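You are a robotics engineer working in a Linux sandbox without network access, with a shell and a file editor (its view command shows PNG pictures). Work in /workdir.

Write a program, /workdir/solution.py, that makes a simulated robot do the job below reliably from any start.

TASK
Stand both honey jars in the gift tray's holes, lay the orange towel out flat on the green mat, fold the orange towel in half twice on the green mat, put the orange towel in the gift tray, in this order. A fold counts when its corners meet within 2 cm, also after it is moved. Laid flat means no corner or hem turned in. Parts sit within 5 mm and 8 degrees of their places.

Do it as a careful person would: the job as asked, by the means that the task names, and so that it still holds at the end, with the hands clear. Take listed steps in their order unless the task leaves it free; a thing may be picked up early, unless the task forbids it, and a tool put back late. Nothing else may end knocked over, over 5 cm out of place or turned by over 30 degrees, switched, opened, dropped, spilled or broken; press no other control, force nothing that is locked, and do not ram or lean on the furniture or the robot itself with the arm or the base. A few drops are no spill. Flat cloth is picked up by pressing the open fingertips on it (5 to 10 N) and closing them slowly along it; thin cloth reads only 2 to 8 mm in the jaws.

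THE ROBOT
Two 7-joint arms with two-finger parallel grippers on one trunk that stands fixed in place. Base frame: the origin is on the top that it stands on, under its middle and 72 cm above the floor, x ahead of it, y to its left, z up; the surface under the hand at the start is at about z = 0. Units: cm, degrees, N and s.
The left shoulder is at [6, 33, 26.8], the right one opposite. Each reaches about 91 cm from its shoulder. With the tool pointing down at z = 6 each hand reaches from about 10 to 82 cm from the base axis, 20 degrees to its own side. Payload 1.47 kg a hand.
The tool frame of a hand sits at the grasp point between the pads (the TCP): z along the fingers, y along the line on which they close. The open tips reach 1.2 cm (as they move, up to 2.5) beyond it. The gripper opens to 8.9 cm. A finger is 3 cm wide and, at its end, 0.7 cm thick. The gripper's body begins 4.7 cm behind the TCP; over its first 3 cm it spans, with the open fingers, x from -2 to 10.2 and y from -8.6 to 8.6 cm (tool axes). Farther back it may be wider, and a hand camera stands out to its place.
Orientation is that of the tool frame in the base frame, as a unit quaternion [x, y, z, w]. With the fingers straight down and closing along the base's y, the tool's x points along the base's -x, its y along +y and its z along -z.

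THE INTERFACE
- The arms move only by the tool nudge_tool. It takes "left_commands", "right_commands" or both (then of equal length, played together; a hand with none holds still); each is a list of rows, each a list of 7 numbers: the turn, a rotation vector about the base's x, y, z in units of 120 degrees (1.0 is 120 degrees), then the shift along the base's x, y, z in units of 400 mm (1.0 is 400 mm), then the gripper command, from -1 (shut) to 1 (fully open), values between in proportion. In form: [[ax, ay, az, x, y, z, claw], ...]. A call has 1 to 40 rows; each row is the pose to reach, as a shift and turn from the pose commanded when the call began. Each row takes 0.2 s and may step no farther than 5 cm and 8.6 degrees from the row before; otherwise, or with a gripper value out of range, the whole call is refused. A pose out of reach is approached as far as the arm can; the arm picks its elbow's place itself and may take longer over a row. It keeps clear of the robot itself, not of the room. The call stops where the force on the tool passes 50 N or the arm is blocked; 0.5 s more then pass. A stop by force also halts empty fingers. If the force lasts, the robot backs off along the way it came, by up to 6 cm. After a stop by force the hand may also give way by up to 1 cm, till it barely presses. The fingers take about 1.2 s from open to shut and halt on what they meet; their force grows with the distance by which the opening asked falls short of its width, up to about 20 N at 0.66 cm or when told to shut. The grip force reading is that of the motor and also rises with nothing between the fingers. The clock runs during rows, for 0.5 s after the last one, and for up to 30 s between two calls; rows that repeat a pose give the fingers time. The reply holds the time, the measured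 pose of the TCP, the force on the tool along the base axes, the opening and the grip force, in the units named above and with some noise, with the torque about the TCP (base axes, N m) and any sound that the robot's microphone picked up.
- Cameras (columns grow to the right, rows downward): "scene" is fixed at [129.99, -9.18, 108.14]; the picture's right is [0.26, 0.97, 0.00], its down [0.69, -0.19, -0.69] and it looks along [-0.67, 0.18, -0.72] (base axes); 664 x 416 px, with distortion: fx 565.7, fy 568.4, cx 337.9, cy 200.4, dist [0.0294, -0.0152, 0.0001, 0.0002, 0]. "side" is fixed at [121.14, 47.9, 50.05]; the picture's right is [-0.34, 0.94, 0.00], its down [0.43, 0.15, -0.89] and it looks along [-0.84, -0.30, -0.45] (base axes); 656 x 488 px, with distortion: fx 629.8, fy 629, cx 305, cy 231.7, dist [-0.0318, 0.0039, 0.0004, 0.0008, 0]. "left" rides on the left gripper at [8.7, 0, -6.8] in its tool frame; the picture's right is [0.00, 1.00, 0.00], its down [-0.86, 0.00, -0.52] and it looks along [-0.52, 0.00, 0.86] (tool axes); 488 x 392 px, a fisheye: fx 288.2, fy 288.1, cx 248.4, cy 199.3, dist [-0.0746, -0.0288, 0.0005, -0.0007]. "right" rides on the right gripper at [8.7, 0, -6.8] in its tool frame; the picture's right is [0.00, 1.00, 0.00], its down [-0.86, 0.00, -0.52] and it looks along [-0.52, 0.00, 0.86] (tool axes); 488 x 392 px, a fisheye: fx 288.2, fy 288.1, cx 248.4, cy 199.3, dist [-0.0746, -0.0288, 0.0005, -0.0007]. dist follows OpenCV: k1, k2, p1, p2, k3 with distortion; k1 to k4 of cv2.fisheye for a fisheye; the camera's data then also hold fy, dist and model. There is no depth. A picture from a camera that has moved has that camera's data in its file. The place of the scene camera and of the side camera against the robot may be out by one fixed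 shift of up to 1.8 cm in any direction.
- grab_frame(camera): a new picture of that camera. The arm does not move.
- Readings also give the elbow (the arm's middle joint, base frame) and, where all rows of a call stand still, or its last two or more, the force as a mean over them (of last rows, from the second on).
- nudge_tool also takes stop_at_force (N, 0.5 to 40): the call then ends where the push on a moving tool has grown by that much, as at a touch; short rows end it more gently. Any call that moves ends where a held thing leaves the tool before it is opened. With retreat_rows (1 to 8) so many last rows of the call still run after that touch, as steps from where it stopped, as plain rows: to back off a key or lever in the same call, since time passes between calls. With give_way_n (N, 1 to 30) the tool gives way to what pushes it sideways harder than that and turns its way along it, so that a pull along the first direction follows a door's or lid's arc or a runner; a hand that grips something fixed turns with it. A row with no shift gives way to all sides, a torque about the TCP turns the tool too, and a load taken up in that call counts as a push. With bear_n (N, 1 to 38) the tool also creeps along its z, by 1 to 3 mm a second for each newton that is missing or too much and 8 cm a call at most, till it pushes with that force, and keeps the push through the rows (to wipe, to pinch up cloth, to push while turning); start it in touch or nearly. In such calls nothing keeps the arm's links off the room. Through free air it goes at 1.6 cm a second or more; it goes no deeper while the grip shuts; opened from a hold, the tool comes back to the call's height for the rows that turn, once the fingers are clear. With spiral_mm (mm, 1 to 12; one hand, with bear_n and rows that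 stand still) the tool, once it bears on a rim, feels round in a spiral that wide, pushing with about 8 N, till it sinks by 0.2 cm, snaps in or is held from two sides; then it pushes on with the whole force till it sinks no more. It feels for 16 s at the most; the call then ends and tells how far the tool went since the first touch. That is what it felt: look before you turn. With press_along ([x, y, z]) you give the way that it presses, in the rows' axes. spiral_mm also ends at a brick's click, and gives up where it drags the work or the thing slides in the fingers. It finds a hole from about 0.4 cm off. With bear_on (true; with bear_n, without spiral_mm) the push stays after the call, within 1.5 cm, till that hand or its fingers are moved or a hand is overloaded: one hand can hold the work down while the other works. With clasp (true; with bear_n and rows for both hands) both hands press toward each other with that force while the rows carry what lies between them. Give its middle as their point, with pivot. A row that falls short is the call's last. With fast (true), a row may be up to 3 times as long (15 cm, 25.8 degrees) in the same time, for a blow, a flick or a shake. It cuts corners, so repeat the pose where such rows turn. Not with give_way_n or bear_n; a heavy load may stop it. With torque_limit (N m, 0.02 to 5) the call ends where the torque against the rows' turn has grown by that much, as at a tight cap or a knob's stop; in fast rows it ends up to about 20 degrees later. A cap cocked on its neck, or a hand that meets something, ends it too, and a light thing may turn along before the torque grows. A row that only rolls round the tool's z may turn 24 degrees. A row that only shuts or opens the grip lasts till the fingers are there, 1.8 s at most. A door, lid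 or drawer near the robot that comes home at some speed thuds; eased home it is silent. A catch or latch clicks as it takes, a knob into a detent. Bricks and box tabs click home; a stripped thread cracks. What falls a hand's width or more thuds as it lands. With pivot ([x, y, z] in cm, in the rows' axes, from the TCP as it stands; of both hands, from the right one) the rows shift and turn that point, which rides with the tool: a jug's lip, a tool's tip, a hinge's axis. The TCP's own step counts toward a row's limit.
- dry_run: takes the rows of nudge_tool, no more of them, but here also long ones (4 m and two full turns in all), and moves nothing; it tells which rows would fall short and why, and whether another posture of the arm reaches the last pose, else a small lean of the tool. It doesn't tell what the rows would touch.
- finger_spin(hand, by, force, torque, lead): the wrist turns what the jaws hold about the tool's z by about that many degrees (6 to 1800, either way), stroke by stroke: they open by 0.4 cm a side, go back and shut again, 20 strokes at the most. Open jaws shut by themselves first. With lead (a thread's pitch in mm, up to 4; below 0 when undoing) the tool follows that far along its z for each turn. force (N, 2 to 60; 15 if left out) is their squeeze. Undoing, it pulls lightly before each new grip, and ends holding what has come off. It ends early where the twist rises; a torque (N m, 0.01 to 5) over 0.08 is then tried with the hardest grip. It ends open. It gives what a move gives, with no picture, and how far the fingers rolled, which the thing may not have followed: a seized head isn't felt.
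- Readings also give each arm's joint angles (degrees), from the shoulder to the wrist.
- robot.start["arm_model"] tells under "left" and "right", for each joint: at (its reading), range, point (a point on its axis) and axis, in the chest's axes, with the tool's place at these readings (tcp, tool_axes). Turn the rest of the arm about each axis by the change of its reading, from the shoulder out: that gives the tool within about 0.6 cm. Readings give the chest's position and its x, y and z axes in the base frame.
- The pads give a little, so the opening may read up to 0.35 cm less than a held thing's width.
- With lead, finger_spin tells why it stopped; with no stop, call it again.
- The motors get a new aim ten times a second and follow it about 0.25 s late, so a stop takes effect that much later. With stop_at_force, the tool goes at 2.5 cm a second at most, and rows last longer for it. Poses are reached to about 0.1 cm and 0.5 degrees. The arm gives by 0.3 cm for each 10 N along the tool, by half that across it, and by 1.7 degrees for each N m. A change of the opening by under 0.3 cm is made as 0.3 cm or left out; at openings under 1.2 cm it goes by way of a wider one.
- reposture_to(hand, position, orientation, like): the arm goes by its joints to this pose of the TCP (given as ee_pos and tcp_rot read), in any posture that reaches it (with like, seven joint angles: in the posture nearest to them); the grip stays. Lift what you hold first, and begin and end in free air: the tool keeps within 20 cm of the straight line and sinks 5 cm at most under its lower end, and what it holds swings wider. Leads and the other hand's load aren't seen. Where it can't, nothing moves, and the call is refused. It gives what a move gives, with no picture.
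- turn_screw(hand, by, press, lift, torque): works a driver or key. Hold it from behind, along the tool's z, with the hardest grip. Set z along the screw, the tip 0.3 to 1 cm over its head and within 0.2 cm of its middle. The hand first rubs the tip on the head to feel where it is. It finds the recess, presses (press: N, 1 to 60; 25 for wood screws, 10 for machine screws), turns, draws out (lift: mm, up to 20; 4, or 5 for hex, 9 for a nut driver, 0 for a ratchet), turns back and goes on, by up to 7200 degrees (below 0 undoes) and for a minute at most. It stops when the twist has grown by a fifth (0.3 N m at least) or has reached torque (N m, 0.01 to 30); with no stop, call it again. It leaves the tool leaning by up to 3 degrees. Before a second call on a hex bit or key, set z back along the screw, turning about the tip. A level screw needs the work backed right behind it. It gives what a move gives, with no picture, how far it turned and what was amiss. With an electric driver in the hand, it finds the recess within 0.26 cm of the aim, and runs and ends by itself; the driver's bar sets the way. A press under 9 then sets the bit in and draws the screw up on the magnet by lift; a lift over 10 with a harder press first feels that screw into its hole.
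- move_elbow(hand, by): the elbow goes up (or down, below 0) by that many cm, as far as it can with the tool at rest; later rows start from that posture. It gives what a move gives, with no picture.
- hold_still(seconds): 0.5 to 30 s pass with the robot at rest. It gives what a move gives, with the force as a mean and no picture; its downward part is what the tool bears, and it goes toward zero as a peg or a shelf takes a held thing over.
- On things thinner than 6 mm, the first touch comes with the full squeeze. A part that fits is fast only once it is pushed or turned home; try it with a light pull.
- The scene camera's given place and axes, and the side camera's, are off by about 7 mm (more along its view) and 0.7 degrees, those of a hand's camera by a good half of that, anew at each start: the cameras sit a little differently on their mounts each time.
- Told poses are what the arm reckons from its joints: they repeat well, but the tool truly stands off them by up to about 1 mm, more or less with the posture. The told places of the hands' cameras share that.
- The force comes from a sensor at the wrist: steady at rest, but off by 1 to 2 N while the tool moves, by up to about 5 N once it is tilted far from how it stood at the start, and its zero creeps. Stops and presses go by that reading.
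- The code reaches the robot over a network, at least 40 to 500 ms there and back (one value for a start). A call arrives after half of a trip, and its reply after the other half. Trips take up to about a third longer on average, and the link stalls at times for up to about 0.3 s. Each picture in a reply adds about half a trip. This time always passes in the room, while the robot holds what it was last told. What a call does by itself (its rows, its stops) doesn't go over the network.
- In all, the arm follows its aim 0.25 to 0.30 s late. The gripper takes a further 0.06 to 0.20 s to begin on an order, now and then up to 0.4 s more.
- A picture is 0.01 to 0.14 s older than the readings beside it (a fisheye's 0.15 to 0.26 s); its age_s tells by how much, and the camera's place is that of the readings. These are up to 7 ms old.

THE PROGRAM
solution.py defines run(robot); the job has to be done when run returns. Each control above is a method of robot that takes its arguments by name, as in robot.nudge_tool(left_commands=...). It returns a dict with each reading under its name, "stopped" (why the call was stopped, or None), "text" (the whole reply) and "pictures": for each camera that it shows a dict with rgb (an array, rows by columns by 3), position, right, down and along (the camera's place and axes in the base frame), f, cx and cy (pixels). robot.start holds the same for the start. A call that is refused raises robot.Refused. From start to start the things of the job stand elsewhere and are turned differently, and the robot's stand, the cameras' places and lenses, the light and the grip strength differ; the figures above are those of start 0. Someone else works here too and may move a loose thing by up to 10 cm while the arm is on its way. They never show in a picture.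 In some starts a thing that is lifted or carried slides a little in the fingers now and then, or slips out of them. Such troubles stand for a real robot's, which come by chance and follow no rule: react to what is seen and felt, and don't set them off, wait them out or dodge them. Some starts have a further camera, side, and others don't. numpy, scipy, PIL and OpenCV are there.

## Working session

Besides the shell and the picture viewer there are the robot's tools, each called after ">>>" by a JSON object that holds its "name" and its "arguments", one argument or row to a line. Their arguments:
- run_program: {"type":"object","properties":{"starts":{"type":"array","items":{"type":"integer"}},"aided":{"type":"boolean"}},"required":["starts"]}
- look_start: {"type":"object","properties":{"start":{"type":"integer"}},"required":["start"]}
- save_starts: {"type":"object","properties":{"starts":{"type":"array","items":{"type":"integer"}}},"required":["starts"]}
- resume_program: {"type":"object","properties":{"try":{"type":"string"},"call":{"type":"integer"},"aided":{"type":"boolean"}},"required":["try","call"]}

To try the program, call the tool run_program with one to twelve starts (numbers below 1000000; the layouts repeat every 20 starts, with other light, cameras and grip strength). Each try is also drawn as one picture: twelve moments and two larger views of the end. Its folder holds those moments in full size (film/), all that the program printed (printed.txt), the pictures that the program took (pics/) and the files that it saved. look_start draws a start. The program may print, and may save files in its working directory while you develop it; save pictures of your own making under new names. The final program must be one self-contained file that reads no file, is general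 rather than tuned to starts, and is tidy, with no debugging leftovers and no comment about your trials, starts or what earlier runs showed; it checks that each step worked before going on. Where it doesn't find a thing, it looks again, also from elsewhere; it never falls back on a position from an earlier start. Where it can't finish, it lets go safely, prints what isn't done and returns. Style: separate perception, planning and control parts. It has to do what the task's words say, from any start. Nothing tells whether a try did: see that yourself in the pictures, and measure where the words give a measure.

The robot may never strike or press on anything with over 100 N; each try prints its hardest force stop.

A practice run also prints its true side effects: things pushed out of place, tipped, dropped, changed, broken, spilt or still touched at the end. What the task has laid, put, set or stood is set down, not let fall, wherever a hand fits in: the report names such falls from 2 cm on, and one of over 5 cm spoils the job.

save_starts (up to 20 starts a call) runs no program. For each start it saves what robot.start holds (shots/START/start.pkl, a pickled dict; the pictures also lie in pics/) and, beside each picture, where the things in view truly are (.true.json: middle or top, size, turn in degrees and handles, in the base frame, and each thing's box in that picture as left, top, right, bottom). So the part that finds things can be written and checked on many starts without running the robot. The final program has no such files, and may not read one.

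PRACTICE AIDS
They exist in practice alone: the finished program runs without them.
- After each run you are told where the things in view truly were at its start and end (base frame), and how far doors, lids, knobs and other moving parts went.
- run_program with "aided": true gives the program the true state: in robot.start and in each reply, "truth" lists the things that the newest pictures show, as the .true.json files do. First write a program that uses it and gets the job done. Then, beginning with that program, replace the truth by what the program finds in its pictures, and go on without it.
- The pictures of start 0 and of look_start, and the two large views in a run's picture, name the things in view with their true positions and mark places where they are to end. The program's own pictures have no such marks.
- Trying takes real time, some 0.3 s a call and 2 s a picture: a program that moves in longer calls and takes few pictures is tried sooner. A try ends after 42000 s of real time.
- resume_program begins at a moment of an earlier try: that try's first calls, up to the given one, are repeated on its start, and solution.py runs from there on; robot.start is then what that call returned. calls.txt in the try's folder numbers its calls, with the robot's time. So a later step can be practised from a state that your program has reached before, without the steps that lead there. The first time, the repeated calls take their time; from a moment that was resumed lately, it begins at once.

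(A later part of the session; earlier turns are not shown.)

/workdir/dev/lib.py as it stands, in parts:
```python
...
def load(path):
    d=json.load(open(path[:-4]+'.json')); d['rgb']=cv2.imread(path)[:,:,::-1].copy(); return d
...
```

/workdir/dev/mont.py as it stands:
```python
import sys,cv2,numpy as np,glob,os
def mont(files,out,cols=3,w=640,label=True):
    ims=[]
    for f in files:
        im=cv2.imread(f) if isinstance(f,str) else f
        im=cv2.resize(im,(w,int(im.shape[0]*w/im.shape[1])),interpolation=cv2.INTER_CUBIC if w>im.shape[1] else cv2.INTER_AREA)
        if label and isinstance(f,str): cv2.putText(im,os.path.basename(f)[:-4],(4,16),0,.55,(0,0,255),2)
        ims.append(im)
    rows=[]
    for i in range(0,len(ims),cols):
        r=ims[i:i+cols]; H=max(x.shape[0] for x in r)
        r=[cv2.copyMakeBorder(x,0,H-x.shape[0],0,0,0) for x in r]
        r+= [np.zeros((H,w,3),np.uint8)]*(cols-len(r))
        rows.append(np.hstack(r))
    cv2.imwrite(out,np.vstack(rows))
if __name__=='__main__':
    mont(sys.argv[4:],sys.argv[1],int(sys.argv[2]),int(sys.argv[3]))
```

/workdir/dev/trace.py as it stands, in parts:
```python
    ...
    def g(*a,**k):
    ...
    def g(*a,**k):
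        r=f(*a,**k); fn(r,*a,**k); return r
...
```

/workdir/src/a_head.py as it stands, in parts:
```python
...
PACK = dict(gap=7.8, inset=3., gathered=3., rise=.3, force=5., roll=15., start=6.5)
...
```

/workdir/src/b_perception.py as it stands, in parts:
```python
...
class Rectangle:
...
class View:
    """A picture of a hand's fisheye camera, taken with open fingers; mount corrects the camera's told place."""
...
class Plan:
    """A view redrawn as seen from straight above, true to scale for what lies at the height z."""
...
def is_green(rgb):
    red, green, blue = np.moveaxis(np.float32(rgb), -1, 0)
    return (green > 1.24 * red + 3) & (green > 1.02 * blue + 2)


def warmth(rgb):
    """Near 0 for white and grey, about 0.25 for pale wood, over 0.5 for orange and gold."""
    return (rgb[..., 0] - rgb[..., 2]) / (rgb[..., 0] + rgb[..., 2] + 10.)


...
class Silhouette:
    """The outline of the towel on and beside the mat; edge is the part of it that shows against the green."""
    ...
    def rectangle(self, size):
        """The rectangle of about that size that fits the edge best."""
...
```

View /workdir/dev/m.png

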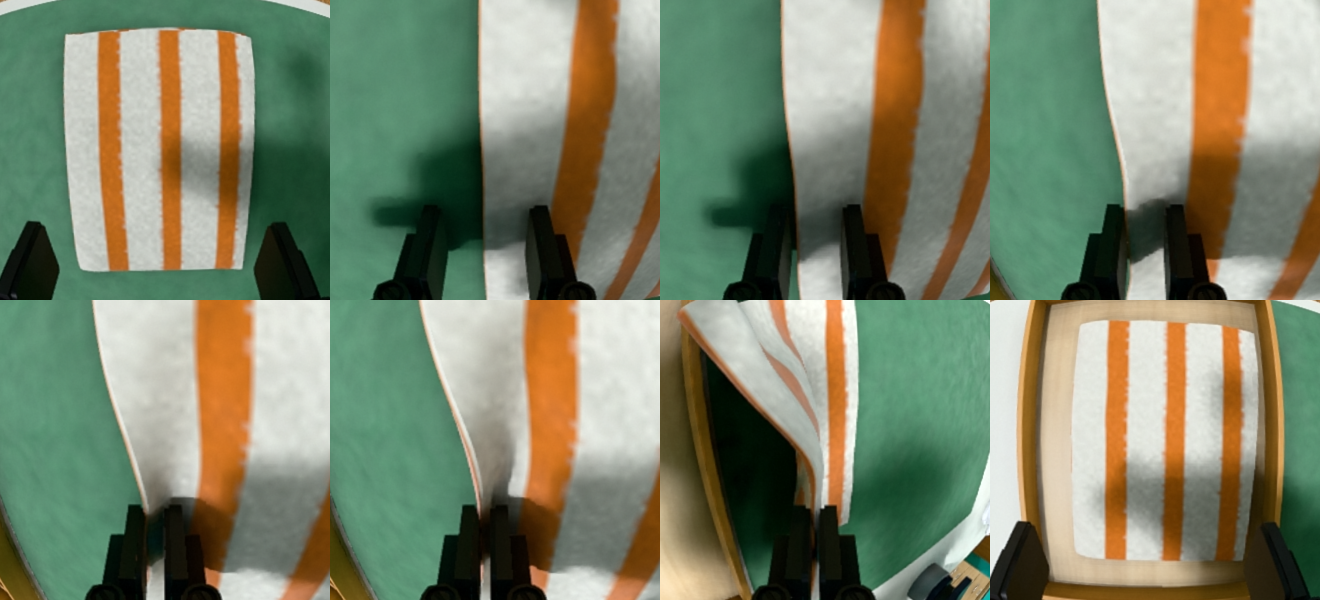

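```bash
cd /workdir
cat dev/s.py dev/pv.py dev/zc.py dev/x3.py dev/lib.py dev/ed.py; ls -d runs/033*
```

```text
"""compact digest of the logs of a run: s.py 031 [start...]"""
import re,sys,glob,json,numpy as np
fs=sorted(glob.glob(f'/workdir/runs/{sys.argv[1]}_start*/log.txt'),key=lambda f:int(f.split('start')[-1].split('/')[0]))
def num(x): return ('%.1f'%x)
for f in fs:
    s=f.split('start')[-1].split('/')[0]
    if sys.argv[2:] and s not in sys.argv[2:]: continue
    out=[]; last=None; jars=False
    for l in open(f):
        w=l.split()
        if len(w)<2: continue
        m=re.search(r'C(\[\[.*?\]\]) o([\d.]+) top([\d.]+)',l); C=np.array(json.loads(m.group(1))) if m else None
        H={h:(np.array(json.loads(p)),float(x)) for h,p,x in re.findall(r'([lr])(\[[-\d.,]+\]) w(-?[\d.]+)',l)}
        k=w[1]
        if k=='note': out.append(' '.join(w[2:]).replace('|','\n   '))
        if k=='tip' and C is not None:
            tip=np.array(re.findall(r'-?\d+\.?\d*',l.split('tip')[1])[:2],float); out.append('t%.0f'%np.linalg.norm(C[:,:2]-tip,axis=1).min())
        if k=='gather': out.append('w'+'/'.join('%d'%(100*h[1]+.5) for h in H.values() if h[0][2]<7.5 and h[1]<3))
        if k=='stretch': out.append('S%.0f'%float(w[2]))
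        if k=='flaw': out.append('flaw'+w[2])
        if k=='rectangle': r=[float(x) for x in re.findall(r'-?\d+\.?\d*',l.split('rectangle')[1])]; out.append('[%.1fx%.1f]'%(r[3],r[4]))
        if k=='!!': out.append('!!'+w[2]+':'+' '.join(l.split(w[2],1)[1].split(' l[')[0].split(';')[0].split()[-4:])+'@'+w[0].split('.')[0])
        if k=='stripes': out.append('LR'[float(w[2])<0]+w[2].strip('-'))
        if k in('trail','take_far_side','draw_back'): out.append({'trail':'tr','take_far_side':'FAR','draw_back':'BACK'}[k])
        if k=='slide': out.append('slid')
        if k in('spread','fold','pack','END') and C is not None:
            d=lambda i,j:np.linalg.norm(C[i]-C[j])
            if k=='spread': out.append('FLAT o%s top%s'%(m.group(2),m.group(3)))
            elif k=='fold' and d(0,1)>20: out.append('F1 %s,%s'%(num(d(1,2)),num(d(0,3))))
            else: out.append({'fold':'F2','pack':'PACK','END':'END@'+w[0].split('.')[0]}[k]+' %s'%num(max(d(i,j) for i in range(4) for j in range(4))))
        if 'Error' in l or 'Setback:' in l: out.append(l.strip()[:150])
        if C is not None: last=C
    print(s+':',*out)
"""pv.py RUN cols w reach start:time[:x:y] ... : plan views (x right, y down) of the picture taken last before that time"""
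import sys,re
exec(open('/workdir/dev/lib.py').read())
def pic_at(d,t):
    ts=[float(l.split()[1]) for l in open(d+'/calls.txt') if 'grab_frame' in l]
    fs=[f for f in sorted(glob.glob(d+'/pics/*.png')) if not os.path.basename(f).startswith('000')]
    return fs[max(i for i,x in enumerate(ts) if x<=t+.35)]
if __name__=='__main__':
    ims=[]
    for a in sys.argv[5:]:
        s,t,*xy=a.split(':'); d=f'/workdir/runs/{sys.argv[1]}_start{s}'
        v=View(load(pic_at(d,float(t)))); reach=float(sys.argv[4])
        if reach:
            p=Plan(v,np.array(xy,float) if xy else truth(int(s))['mat'],reach,.3,reach/200); im=show(p)
        else: im=v.picture['rgb'][:,:,::-1].copy()
        cv2.putText(im,f'{s}:{t}',(4,20),0,.7,(0,0,255),2); ims.append(im)
    mont(ims,'/workdir/dev/m.png',int(sys.argv[2]),int(sys.argv[3]))
"""zc.py RUN cols reach start:time:x:y ... zoomed plan views with the true corners marked (from the nearest record)"""
exec(open('/workdir/dev/pv.py').read().split("if __name__")[0])
ims=[]; reach=float(sys.argv[3])
for a in sys.argv[4:]:
    s,t,*xy=a.split(':'); d=f'/workdir/runs/{sys.argv[1]}_start{s}'
    R=[json.loads(l) for l in open(d+'/data.jsonl')]; r=min((r for r in R if r['C']),key=lambda r:abs(r['t']-float(t)))
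    C=np.array(r['C']); c=np.array(xy,float) if len(xy)==2 else C[int(xy[0]),:2]
    v=View(load(pic_at(d,float(t)))); p=Plan(v,c,reach,.3,reach/150); im=show(p)
    for i,q in enumerate(C): cv2.circle(im,px(p,q[:2]),3,(255,0,0),-1); cv2.putText(im,str(i),px(p,q[:2]+.2),0,.5,(255,0,0),1)
    cv2.putText(im,a,(4,16),0,.55,(0,0,255),2); ims.append(im)
mont(ims,'/workdir/dev/m.png',int(sys.argv[2]),300)
def _run(robot):
    J=Job(robot); H=J.hands; J.survey()
    try: J.stand_jars()
    except Setback: return
    rng=np.random.default_rng(S); heap=None; c=0
    while H.readings['time']<600 and c<6:
        CUR['cycle']=c; c+=1
        FOLDS[0].update(spare=rng.choice([3.,7.]))
        FOLDS[1].update(offset=rng.choice([-.4,0]),spare=rng.choice([3.,7.]))
        PACK.update(start=rng.choice([6.5,13.]),**[dict(gap=7.8,inset=3.2,gathered=3.),dict(gap=7.8,inset=2.,gathered=2.)][(S+c)%2])
        rec('params',F=FOLDS,P=PACK); log('note |')
        try:
            h,heap=heap,None
            J.pack(J.fold_twice(J.spread(J.locate_heap() if h is None else h)),**PACK); heap=J.tray.place(*COMPARTMENT)
        except Setback as e: J.recover(e)
    try: H.travel({h:parked(h) for h in HANDS})
    except Setback: pass
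import glob,json,sys,os,time
for f in ('a_head','b_perception','c_planning','d_control'):
    if os.path.exists(f'/workdir/src/{f}.py'): exec(open(f'/workdir/src/{f}.py').read())
sys.path.insert(0,'/workdir/dev')
from mont import mont
def load(path):
    d=json.load(open(path[:-4]+'.json')); d['rgb']=cv2.imread(path)[:,:,::-1].copy(); return d
def truth(s):
    T=[]
    for f in glob.glob(f'/workdir/shots/{s%20}/pics/*.true.json'): T+=json.load(open(f))['things']
    g=lambda n,k:[np.array(x) for x in {tuple(t[k][:2]) for t in T if n in t['name'] and k in t}]
    return dict(mat=g('mat','top')[0],jars=g('jar','centre'),tray=g('tray','centre')[0],heap=g('towel','centre')[0])
def show(plan): 
    im=np.uint8(np.clip(plan.rgb,0,255))[:,:,::-1].copy(); im[~plan.seen]//=3; return im
def px(plan,xy): return tuple(np.round((np.array(xy)-plan.first)/plan.cell).astype(int).tolist())
np.set_printoptions(precision=2,suppress=True,linewidth=200)
def sub(path,old,new,cnt=1):
    s=open(path).read(); assert s.count(old)>=1,(path,old[:60]); open(path,'w').write(s.replace(old,new,cnt))
def cut(path,a,b,new):
    s=open(path).read(); i=s.index(a); j=s.index(b,i) if b else len(s); open(path,'w').write(s[:i]+new+s[j:])
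A,B,C,D,E='src/a_head.py','src/b_perception.py','src/c_planning.py','src/d_control.py','src/e_job.py'
runs/033_start0
runs/033_start1
runs/033_start14
runs/033_start16
runs/033_start19
runs/033_start22
runs/033_start29
runs/033_start3
runs/033_start31
runs/033_start7
```

```bash
cd /workdir && for d in runs/033_start{7,16,17}; do [ -d $d ] && echo == $d && sed -E 's/ C\[\[.*\]\] o/ o/; s/ d\[.*//' $d/log.txt | grep -vE "take_jar|seat_jar|loose_jars|locate_tray|move_jar|fill_hole|gather" | cut -c1-130 | head -48; done
```

```text
== runs/033_start7
  35.7  survey 
  35.7  brink 24.852694903764522
  73.5    let_go  l[9.9,46.0,12.8] w6.72 r[31.0,-51.2,28.0] w8.88 o0.20 top5.6
 106.3    let_go  l[9.9,59.9,12.8] w6.67 r[31.0,-51.2,28.0] w8.88 o0.20 top5.6
 108.7  note |
 138.5     let_go  l[31.0,51.2,28.0] w8.88 r[33.2,31.4,9.9] w5.95 o0.38 top5.2
 144.8     tip [41.5  3. ] [-0.5  0.9] l[26.0,5.5,27.4] w8.88 r[30.8,-51.1,28.1] w8.88 o0.38 top5.2
 160.4         stop: stopped in row 4 (left hand): the held thing left the tool; the commanded pose is now the measured one l[40.4
 164.4     let_go  l[40.3,5.0,9.1] w4.01 r[30.9,-51.0,28.1] w8.88 o0.39 top5.1
 168.0     tip [40.9  2.2] [-0.4  0.9] l[26.1,5.4,27.4] w8.83 r[31.0,-51.1,28.0] w8.88 o0.39 top5.1
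 185.2    trail 
 198.3    tip [27.1  9. ] [-0.  1.] l[35.0,37.0,29.0] w0.19 r[29.0,8.0,27.4] w8.88 o0.24 top27.4
 200.9    tip [27.1  9. ] [-0.  1.] l[35.0,37.0,29.0] w0.19 r[29.0,8.0,27.4] w8.88 o0.24 top27.4
 223.7    stretch 48.79 l[40.8,36.2,32.5] w0.24 r[40.9,-13.1,32.4] w0.17 o0.18 top31.8
 231.4    stripes -74
 235.7    let_go  l[25.1,35.9,3.3] w0.24 r[25.0,-13.0,9.3] w3.96 o0.32 top4.2
 238.2    tip [36.4  6.3] [-1.   0.3] l[25.1,35.9,3.3] w0.24 r[26.9,3.4,27.4] w8.88 o0.32 top4.2
 262.2    stretch 38.52 l[30.0,34.1,36.5] w0.24 r[29.9,-5.0,36.5] w0.29 o0.22 top35.2
 262.2   take_long_hem 38.52
 271.5   let_go  l[49.8,32.7,9.3] w4.03 r[49.8,-5.8,9.3] w3.96 o0.69 top0.7
 276.0   rectangle R([40.2 15. ] -5.7 [31.5 42.7])
 288.6    drag  l[15.8,21.0,8.7] w0.00 r[15.2,-4.5,8.5] w0.00 o0.98 top1.0
 288.6   slide  l[15.8,21.0,8.7] w0.00 r[15.2,-4.5,8.5] w0.00 o0.98 top1.0
 293.2   rectangle R([28.9 12. ] -0.1 [31.5 42.5])
 293.2   flaw 1.77
 293.2   flaw 1.77
 313.4   take_far_side 38.97
 322.9   let_go  l[47.8,33.0,9.3] w3.96 r[47.8,-6.0,9.3] w4.01 o0.78 top0.6
 328.1   rectangle R([37.3 13.1] 0.1 [31.5 43.1])
 339.3    drag  l[15.8,20.9,8.6] w0.00 r[15.2,-4.5,8.5] w0.00 o1.00 top0.7
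 339.3   slide  l[15.8,20.9,8.6] w0.00 r[15.2,-4.5,8.5] w0.00 o1.00 top0.7
 343.9   rectangle R([29.1 12. ] -0.3 [31.5 42.5])
 343.9   flaw 1.42
 343.9   flaw 1.42
 364.8   take_far_side 39.13
 375.3   let_go  l[47.8,33.0,9.3] w3.96 r[47.7,-6.2,9.2] w4.01 o0.78 top0.6
 380.5   rectangle R([37.4 13. ] 0.2 [31.5 43.1])
 391.7    drag  l[15.8,20.9,8.7] w0.00 r[15.2,-4.4,8.5] w0.00 o1.00 top0.7
 391.7   slide  l[15.8,20.9,8.7] w0.00 r[15.2,-4.4,8.5] w0.00 o1.00 top0.7
 396.2   rectangle R([29.  11.9] -1.0 [31.5 42.7])
 396.2   flaw 1.40
 396.2   flaw 1.40
 417.4   take_far_side 39.23
 417.4  !! spread the towel does not lie flat l[29.4,31.4,22.4] w0.29 r[29.5,-7.9,22.5] w0.29 o0.46 top21.5
 425.8   let_go  l[30.1,31.2,9.8] w4.01 r[30.0,-8.2,3.7] w0.29 o0.55 top2.9
 428.6   let_go  l[30.1,31.1,9.8] w4.01 r[30.0,-8.2,9.7] w4.01 o0.55 top2.3
 428.6  recover  l[30.1,31.1,9.8] w4.01 r[30.0,-8.2,9.7] w4.01 o0.55 top2.3
 428.6  note |
== runs/033_start16
  37.6  survey 
  37.6  brink 25.246598607862445
  78.3    let_go  l[9.8,46.2,12.8] w6.68 r[31.0,-51.1,28.1] w8.88 o0.20 top5.6
 113.2    let_go  l[9.8,59.9,12.8] w6.72 r[31.0,-51.1,28.0] w8.88 o0.20 top5.6
 115.7  note |
 146.9     let_go  l[31.0,51.2,27.9] w8.88 r[33.1,31.6,9.9] w6.00 o0.36 top5.1
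 153.3     tip [35.4  2. ] [-0.2  1. ] l[26.0,5.6,27.4] w8.88 r[31.0,-51.1,28.1] w8.88 o0.36 top5.1
 168.9    trail 
 182.1    tip [37.3 22.4] [0.5 0.9] l[35.0,37.0,29.0] w0.20 r[29.0,7.9,27.4] w8.88 o0.18 top27.1
 197.2     let_go  l[33.0,-11.3,10.0] w6.04 r[31.0,-51.2,28.0] w8.88 o0.19 top-65.4
 214.4     let_go  l[26.0,15.6,9.1] w4.00 r[31.0,-51.1,28.0] w8.88 o0.19 top-65.4
 230.6     let_go  l[26.0,15.6,9.1] w4.04 r[31.0,-51.1,28.0] w8.88 o0.19 top-65.4
 233.2    !! trail the towel is not on the mat l[26.0,15.6,27.4] w8.88 r[31.0,-51.1,28.0] w8.88 o0.19 top-65.4
 236.2   let_go  l[26.0,15.6,33.4] w8.88 r[31.0,-51.1,28.0] w8.88 o0.19 top-65.4
 238.7   let_go  l[26.0,15.6,33.5] w8.88 r[31.0,-51.2,34.0] w8.88 o0.19 top-65.4
 238.7  recover  l[26.0,15.6,33.5] w8.88 r[31.0,-51.2,34.0] w8.88 o0.19 top-65.4
 238.7  note |
 258.1   let_go  l[31.0,51.1,34.0] w8.88 r[23.1,-24.4,35.4] w8.88 o0.19 top-65.4
 260.5   let_go  l[31.0,51.1,33.9] w8.88 r[23.0,-24.4,41.5] w8.88 o0.19 top-65.4
 260.5  recover  l[31.0,51.1,33.9] w8.88 r[23.0,-24.4,41.5] w8.88 o0.19 top-65.4
 260.5  note |
 277.7   let_go  l[31.0,51.2,34.0] w8.88 r[23.1,-24.4,35.5] w8.88 o0.19 top-65.4
 280.1   let_go  l[31.0,51.2,34.0] w8.88 r[23.0,-24.4,41.4] w8.88 o0.19 top-65.4
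 280.1  recover  l[31.0,51.2,34.0] w8.88 r[23.0,-24.4,41.4] w8.88 o0.19 top-65.4
 280.1  note |
 297.3   let_go  l[31.0,51.1,34.0] w8.88 r[23.1,-24.5,35.4] w8.88 o0.19 top-65.4
 299.8   let_go  l[31.0,51.1,34.0] w8.88 r[23.0,-24.5,41.5] w8.88 o0.19 top-65.4
 299.8  recover  l[31.0,51.1,34.0] w8.88 r[23.0,-24.5,41.5] w8.88 o0.19 top-65.4
 299.8  note |
 317.1   let_go  l[31.0,51.1,34.1] w8.88 r[23.1,-24.4,35.5] w8.88 o0.19 top-65.4
 319.6   let_go  l[31.0,51.1,34.0] w8.88 r[23.0,-24.4,41.4] w8.88 o0.19 top-65.4
 319.6  recover  l[31.0,51.1,34.0] w8.88 r[23.0,-24.4,41.4] w8.88 o0.19 top-65.4
 319.6  note |
 336.7   let_go  l[31.0,51.2,34.0] w8.88 r[23.1,-24.4,35.3] w8.88 o0.19 top-65.4
 339.2   let_go  l[31.0,51.2,33.9] w8.88 r[23.0,-24.4,41.5] w8.88 o0.19 top-65.4
 339.2  recover  l[31.0,51.2,33.9] w8.88 r[23.0,-24.4,41.5] w8.88 o0.19 top-65.4
 342.6  END l[31.0,51.1,28.0] w8.88 r[31.0,-51.1,28.0] w8.88 o0.19 top-65.4
```

```bash
cd /workdir && python3 dev/s.py 033 0 1 14 19 22 29 3 31 | sed -E 's/(flaw[0-9.]+) flaw[0-9.]+/\1/g' | cut -c1-420; A=""; for s in 0 1 14 19 22 29 3 31 7; do for t in $(grep " flaw " runs/033_start$s/log.txt | awk '{print $1}' | uniq | head -3); do A="$A $s:$t"; done; done; echo $A; python3 dev/pv.py 033 6 260 0 $A
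```

```text
0: 
    w77 t0 !!gather:not in the fingers@165 t0 w24 tr t2 t1 w33 S42 t1 t1 w40 S43 t3 t1 w24 S42 t1 t1 w24 S45 R66 t0 w24/29 S36 [31.5x42.7] slid [31.6x42.8] flaw1.06 w33/29 FAR [20.6x43.0] slid [31.7x43.0] flaw0.70 FLAT o0.98 top1.6 w24/20 [21.8x31.6] F1 1.1,2.4 w40/40 [16.6x22.5] F2 3.9 w53 PACK 6.1 END@622 6.1
1: 
    w65 t0 w19 tr t1 t1 w17 S50 L51 t0 w29/17 S38 [31.5x43.2] slid [31.6x43.1] flaw0.70 FLAT o0.98 top0.8 w24/29 [21.9x31.9] F1 0.9,0.5 w43/36 [16.8x22.2] F2 3.1 w137 PACK 6.2 
    w79 t10 w36 tr t16 w41 tr t3 t3 w29 tr t2 t2 w31 S44 t3 t3 w36 S43 !!take_long_hem:not get opposite corners@556 
    t1 w29 t5 t3 w24 tr t0 t0 w41 S44 t1 t0 w43 S45 L47 t0 w17/43 !!take_long_hem:thing left the tool@737 END@754 15.4
3: 
    w84 t1 !!gather:thing left the tool@141 t1 w25 tr t1 t1 w31 S45 R67 t0 w25/25 S36 [31.5x42.9] slid [31.8x42.9] flaw0.98 FLAT o0.99 top0.8 w28/28 [21.9x32.2] F1 1.0,2.9 w43/37 [17.0x22.4] F2 2.3 w108 PACK 6.3 
    w133 t13 w59 tr t5 w28 tr t16 w28 tr t3 t0 !!gather:not in the fingers@537 t0 w31 tr t0 t0 w31 S45 R66 t0 w31/28 S35 [31.5x42.8] slid [31.7x42.9] flaw4.16 w28/25 FAR [31.5x43.1] slid [31.8x43.1] flaw4.01 w25/25 FAR [31.5x43.2] slid [31.7x43.2] flaw3.98 w25/25 FAR !!spread:does not lie flat@785 END@799 43.4
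14: 
    w72 t1 w15 tr t0 t0 !!gather:not in the fingers@174 t0 w29 S48 R61 t2 w15/32 S35 [31.5x43.4] slid [31.8x43.2] flaw0.90 FLAT o0.98 top1.1 w29/29 !!fold:fell short@290 
    t4 w44 t2 t1 w55 tr t7 t1 w32 tr t11 t11 w25 S41 t5 t5 w21 S43 !!take_long_hem:not get opposite corners@498 
    t5 w21 t0 t0 !!gather:thing left the tool@565 t1 w29 S41 t2 t2 w29 S40 t2 t2 w36 S41 t2 t2 w87 S43 !!take_long_hem:not get opposite corners@728 END@743 30.6
19: 
    w68 t8 w88 tr t0 t0 w23 S46 R69 t0 w88/29 S40 !!spread:not on the mat@254 
    
    
    
    
   
22: 
    w62 t1 !!gather:not in the fingers@150 t1 w27 tr t0 t0 w23 S49 !!take_long_hem:thing left the tool@220 
    t0 w20 t3 t3 w27 S41 t1 t0 w16 S53 L64 t0 w27/16 !!stretch:not in the fingers@373 
    t2 w27 t5 t5 w35 S39 t0 t0 w47 S40 t5 t5 w31 S40 t2 t2 w121 S41 !!take_long_hem:not get opposite corners@583 
    t12 w51 t1 w39 tr t0 t0 w27 S40 t0 t0 w27 S42 t3 t2 w35 S41 !!take_long_hem:not get opposite corners@790 END@805 25.1
29: !!take_jar:not in the fingers@107 
    w69 t0 !!gather:not in the fingers@201 t1 w27 tr t0 t0 !!gather:not in the fingers@254 t0 w27 S46 R66 t0 w24/27 S35 [20.5x42.3] slid [30.9x42.5] flaw0.83 FLAT o0.98 top0.9 w27/27 [21.7x32.0] F1 1.1,1.6 w45/39 [16.7x22.3] F2 2.4 w57 PACK 2.5 
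    w75 t15 w57 tr t1 w93 tr t2 t2 w24 S47 L69 t0 w36/24 S36 [31.5x42.7] slid [30.6x42.9] flaw1.36 w27/27 FAR [31.5x42.9] slid [31.5x43.0] flaw1.35 w33/27 FAR [31.5x43.0] slid [31.5x43.0] flaw1.30 w27/27 FAR !!spread:does not lie flat@772 END@788 44.4
31: 
    w60 t0 w21 tr t0 t0 w24 !!stretch:not in the fingers@184 
    w15 t7 w27 tr t0 t0 w24 S44 t0 t0 w21 S43 t0 t0 w39 tr t0 t0 w27 S47 L46 t0 w27/27 S33 [31.5x40.2] slid [31.3x42.0] flaw2.75 w27/24 FAR [31.5x42.7] slid [31.7x42.8] flaw1.72 w27/27 FAR [31.5x42.9] slid [31.7x42.9] flaw1.77 w27/27 FAR !!spread:does not lie flat@624 END@638 43.8
0:441.7 0:498.4 1:244.5 14:270.4 29:351.2 29:647.8 29:700.4 3:263.2 3:657.9 3:713.7 31:500.3 31:552.8 31:604.6 7:293.2 7:343.9 7:396.2Traceback (most recent call last):
  File "/workdir/dev/pv.py", line 12, in <module>
    v=View(load(pic_at(d,float(t)))); reach=float(sys.argv[4])
                ~~~~~~^^^^^^^^^^^^
  File "/workdir/dev/pv.py", line 7, in pic_at
    return fs[max(i for i,x in enumerate(ts) if x<=t+.35)]
           ~~^^^^^^^^^^^^^^^^^^^^^^^^^^^^^^^^^^^^^^^^^^^^^
IndexError: list index out of range
```

View /workdir/dev/m.png

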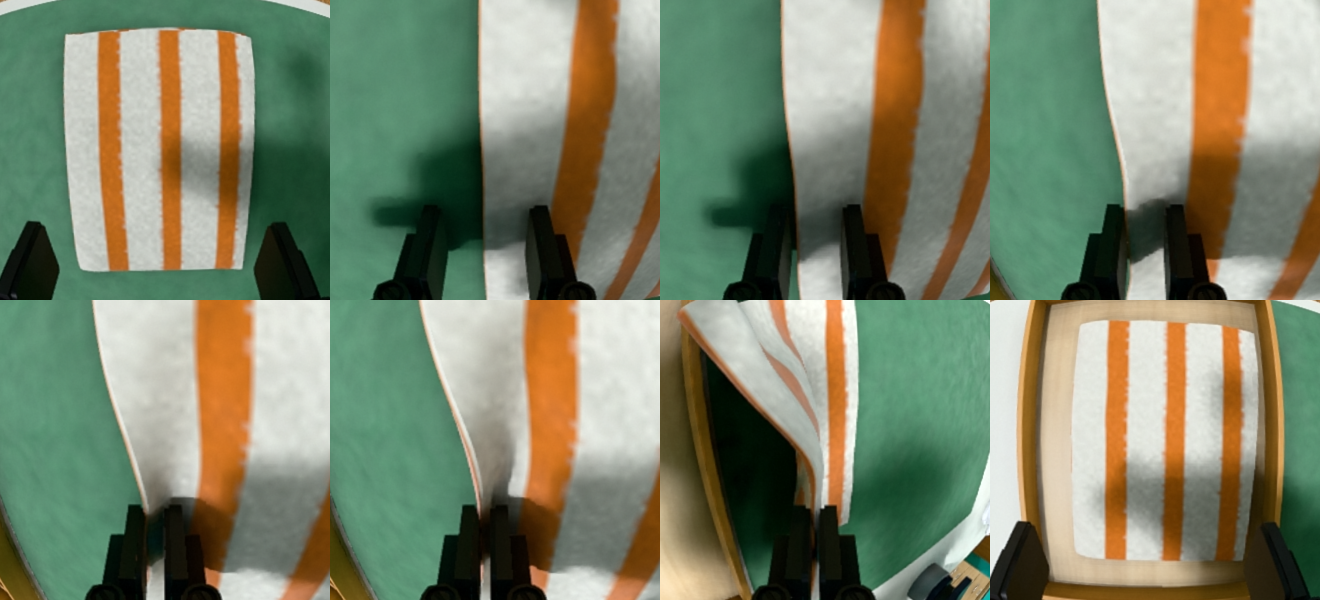

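```bash
cd /workdir && for s in 0 1 14 29 3 31 7; do echo $s $(grep -c grab runs/033_start$s/calls.txt) $(ls runs/033_start$s/pics/*.png 2>/dev/null| wc -l); done; ls runs/033_start0 runs/033_start0/pics | head -20; du -sh runs; df -h . | tail -1; for d in runs/0[4-6]*; do echo -n "$(basename $d | cut -c1-3):$(ls $d/pics 2>/dev/null | wc -l) "; done
```

```text
0 36 0
1 46 0
14 45 0
29 46 0
3 46 0
31 37 0
7 38 0
runs/033_start0:
calls.txt
data.jsonl
film.png
log.txt
printed.txt
solution.py
346M	runs
/dev/vda        252G  1.9G   80G   3% /
040:14 041:14 042:6 043:6 044:4 045:12 046:12 047:12 048:12 049:12 050:16 051:16 052:32 053:22 054:22 055:12 056:12 057:2 058:2 059:2 060:10 061:10 062:10 063:10 064:0 065:10 066:10 067:16 ls: cannot access 'runs/033_start0/pics': No such file or directory
```

```bash
cd /workdir && for s in 0 1 14 29 3 31 7; do grep -E " slide " runs/033_start$s/log.txt | sed -E "s/^ *([0-9.]+).* C/$s \1 /" ; done
```

```text
0 437.0 [[56.9,29.7,1.9],[26.3,29.4,0.1],[26.7,-13.3,0.1],[57.5,-11.9,0.1]] o0.98 top1.9 d[30.7,42.7,30.8,41.6,52.6,51.8]
0 493.7 [[56.4,30.7,0.1],[26.1,29.6,0.1],[26.3,-13.4,0.1],[57.5,-12.3,0.2]] o0.98 top1.6 d[30.3,43.0,31.2,43.0,53.4,52.4]
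1 240.1 [[25.8,30.1,0.7],[56.8,29.5,0.5],[57.4,-12.2,0.1],[26.1,-12.7,0.1]] o0.98 top0.8 d[31.0,41.7,31.3,42.8,52.8,52.2]
14 265.9 [[58.0,33.9,0.8],[27.0,33.8,0.7],[25.7,-8.6,0.1],[56.0,-8.0,1.1]] o0.98 top1.1 d[31.0,42.4,30.3,41.9,53.4,50.9]
29 346.7 [[52.9,34.7,0.1],[22.0,34.5,0.1],[21.2,-7.8,0.1],[52.1,-7.1,0.1]] o0.98 top0.9 d[30.9,42.3,30.9,41.8,53.0,51.3]
29 643.3 [[52.6,-7.7,0.1],[21.4,-7.9,0.1],[24.3,34.1,1.8],[52.0,33.6,0.3]] o0.99 top1.8 d[31.2,42.1,27.7,41.3,50.5,51.6]
29 695.9 [[52.9,-8.1,0.1],[21.5,-8.0,0.1],[24.6,34.2,1.9],[53.2,33.9,0.4]] o0.99 top1.9 d[31.4,42.4,28.6,42.0,50.9,52.5]
29 748.6 [[52.9,-8.1,0.2],[21.4,-8.0,0.1],[24.2,34.1,1.9],[53.0,34.5,0.2]] o0.99 top1.9 d[31.5,42.2,28.9,42.6,51.1,53.0]
3 259.7 [[57.4,24.5,0.1],[26.7,24.2,0.1],[26.3,-18.5,0.1],[57.0,-17.4,0.1]] o0.99 top0.8 d[30.7,42.7,30.7,41.9,53.1,51.5]
3 654.5 [[56.9,25.6,0.1],[31.1,20.3,0.6],[26.7,-18.2,0.1],[57.3,-16.8,0.1]] o0.97 top1.3 d[26.3,38.8,30.6,42.4,53.2,45.4]
3 710.3 [[57.0,25.2,0.1],[30.9,20.2,0.6],[26.1,-18.4,0.1],[56.9,-17.9,0.1]] o0.96 top1.3 d[26.6,38.9,30.8,43.1,53.4,46.1]
3 766.0 [[57.3,25.1,0.1],[31.1,20.1,0.6],[26.3,-18.4,0.1],[57.2,-18.1,0.1]] o0.98 top1.3 d[26.7,38.8,30.9,43.2,53.4,46.3]
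31 495.9 [[25.6,33.8,0.1],[56.0,34.5,0.7],[58.7,-6.7,1.8],[31.0,-6.4,0.1]] o0.95 top1.8 d[30.4,41.3,27.8,40.6,52.3,47.9]
31 548.4 [[28.1,34.9,0.2],[58.9,32.8,0.7],[57.1,-9.6,0.6],[27.6,-6.6,0.1]] o0.98 top1.4 d[30.9,42.4,29.7,41.5,53.1,50.3]
31 600.2 [[27.0,35.0,0.1],[57.8,33.8,0.7],[57.4,-8.7,0.7],[27.5,-6.4,0.1]] o0.99 top0.8 d[30.8,42.5,30.0,41.4,53.2,50.3]
7 288.6 [[45.1,32.8,0.3],[13.6,33.1,0.1],[13.4,-9.9,0.1],[44.5,-9.1,0.1]] o0.98 top1.0 d[31.5,43.0,31.1,41.9,53.2,52.3]
7 339.3 [[45.4,32.9,0.1],[13.9,33.1,0.1],[13.5,-10.3,0.1],[44.9,-9.9,0.1]] o1.00 top0.7 d[31.5,43.4,31.4,42.8,53.7,53.0]
7 391.7 [[45.5,32.8,0.1],[14.0,33.3,0.1],[13.2,-10.2,0.1],[44.7,-10.1,0.1]] o1.00 top0.7 d[31.5,43.5,31.5,42.9,53.8,53.2]
7 579.0 [[44.6,-9.6,0.4],[13.5,-9.3,0.1],[13.9,32.8,0.5],[44.2,32.5,1.0]] o0.98 top1.5 d[31.1,42.1,30.3,42.1,52.3,51.9]
```

View /workdir/runs/033_start3/film.png

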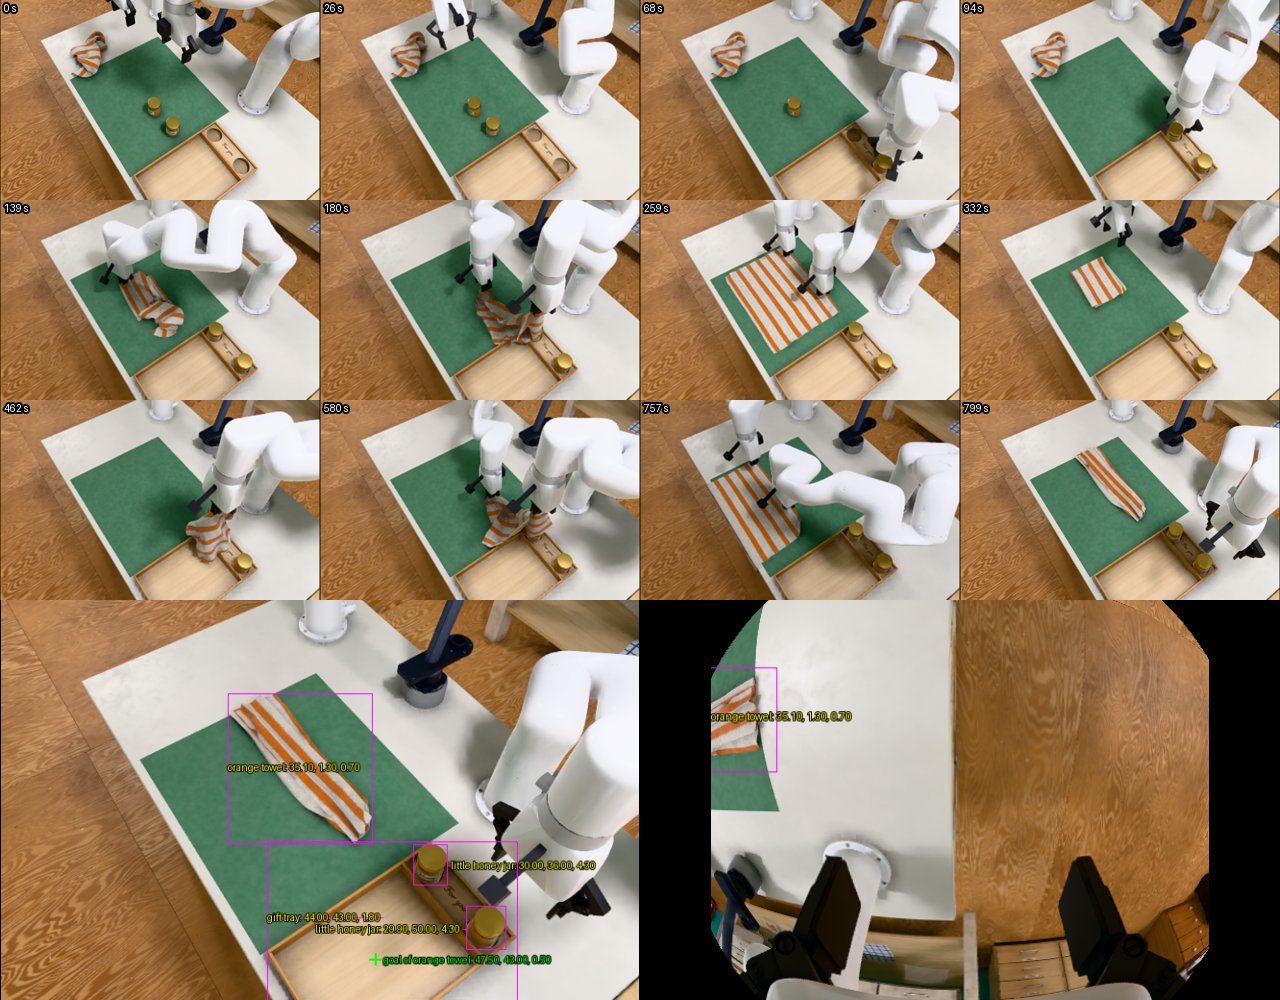

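```bash
cd /workdir && cat > /tmp/t.py <<'EOF'
exec(open('/workdir/dev/lib.py').read())
import pickle
S=pickle.load(open('/workdir/shots/1/start.pkl','rb')); m=S['arm_model']['left']
J=m['joints'] if 'joints' in m else m
print([ (round(np.linalg.norm(np.array(j['point'])-m['tcp']),1),j['range']) for j in J])
fs=sorted(glob.glob('/workdir/runs/067_start1/pics/*left.png')); print(fs[0])
mat=Rectangle(np.array([35,10.5]),0.,np.array([46,51.]))
v=View(load(fs[0])); s=Silhouette(v,mat,60.,.6); r=s.rectangle(np.array([21.5,15.75])); print(r,r.middle[1]+r.size[1]/2)
def prof(v,c,reach,z):
    p=Plan(v,np.array(c),reach,z,.05); n=p.rgb.shape[0]//2
    w=warmth(p.rgb[:,n-20:n+20].mean(1)); g=is_green(p.rgb[:,n-20:n+20].mean(1)); y=p.xy[:,n,1]
    o=(w>.35).astype(int); print('orange edges',y[1:][np.diff(o)!=0],'green edges',y[1:][np.diff(g.astype(int))!=0])
prof(v,r.middle,10,.7)
for d in ('063','062'):
    fs=sorted(glob.glob(f'/workdir/runs/{d}_start1/pics/*left.png')); v=View(load(fs[0])); print(v.origin); prof(v,(v.origin[0]+9,v.origin[1]),17,.3)
EOF
python3 /tmp/t.py; grep -h "^ *[0-9.]* *>" runs/042_start1/log.txt | cut -c1-200
```

```text
 280.1  > ridge([5.,1.3],rows=6,force=10.,yawl=180.);comb()
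 292.3  > g1.3 top 2.1 1.4 bot 2.0 1.4 w 1.32 1.32 F 12 9
 295.3  > g0.0 top 1.9 1.7 bot 1.8 1.6 w 0.41 0.36 F 2 5
 297.9  > hang top 13.6 14.0 bot 14.3 14.0 w 0.41 0.36
 308.6  > laid [[52.9,13.4,0.6],[52.5,13.7,0.7],[52.4,13.7,0.1],[52.4,13.5,1.1]] max 1.0 top 2.8 w 0.41 0.36
 310.6  > F2 [[53.0,13.4,0.6],[52.5,13.7,0.7],[52.4,13.6,0.1],[52.4,13.5,1.1]] max 1.0 top 1.3 w 3.00 2.95Traceback (most recent call last):
  File "/tmp/t.py", line 5, in <module>
    print([ (round(np.linalg.norm(np.array(j['point'])-m['tcp']),1),j['range']) for j in J])
                                           ~^^^^^^^^^
TypeError: string indices must be integers, not 'str'
```

```bash
cd /workdir && sed -i "s/^print(\[ (round.*/print(np.linalg.norm(np.array(m['point'])-m['tcp'],axis=1),m['range'])/" /tmp/t.py && python3 /tmp/t.py; grep -h " fold " runs/033_start1/log.txt | cut -c1-250
```

```text
[33.63 33.63 53.02 50.23 25.82 25.82 14.98] [[-175.0, 175.0], [-116.0, 118.0], [-175.0, 175.0], [-3.0, 181.0], [-175.0, 175.0], [-95.0, 178.0], [-175.0, 175.0]]
/workdir/runs/067_start1/pics/174_left.png
Rectangle(middle=array([43.03, 15.47]), turn=np.float64(0.571913301187621), size=array([21.59, 15.98])) 23.46538054704806
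orange edges [ 8.82 10.42 13.72 15.27 18.67 20.37] green edges [ 7.52 23.47]
[40.22  2.46 35.39]
orange edges [-12.74 -11.74  -8.39  -6.89  -3.44  -1.89   1.46   3.16   6.31   8.01  11.46  12.91  16.41  17.86] green edges [-13.99 -12.89  19.06]
[40.22  2.46 35.39]
orange edges [-12.74 -11.74  -8.39  -6.89  -3.44  -1.89   1.46   3.16   6.31   8.01  11.46  12.91  16.41  17.86] green edges [-13.99 -12.89  19.06]
 280.1  fold R([40.8  2.2] -0.4 [21.9 31.9]) l[33.3,2.5,27.0] w8.88 r[31.0,-51.1,28.0] w8.88 C[[30.2,18.2,0.1],[30.6,-13.1,0.2],[30.4,-13.1,1.1],[30.0,17.8,0.3]] o0.52 top1.2 d[31.3,0.9,30.9,0.5,31.3,30.9]
 312.6  fold R([39.1  2.3] 0.7 [16.8 22.2]) l[30.1,2.5,21.4] w8.88 r[31.0,-51.0,27.9] w8.88 C[[30.0,12.4,0.3],[31.5,12.8,0.7],[31.5,12.8,1.5],[33.1,12.9,0.1]] o0.26 top2.6 d[1.6,0.8,2.1,3.1,2.0,1.7]
```

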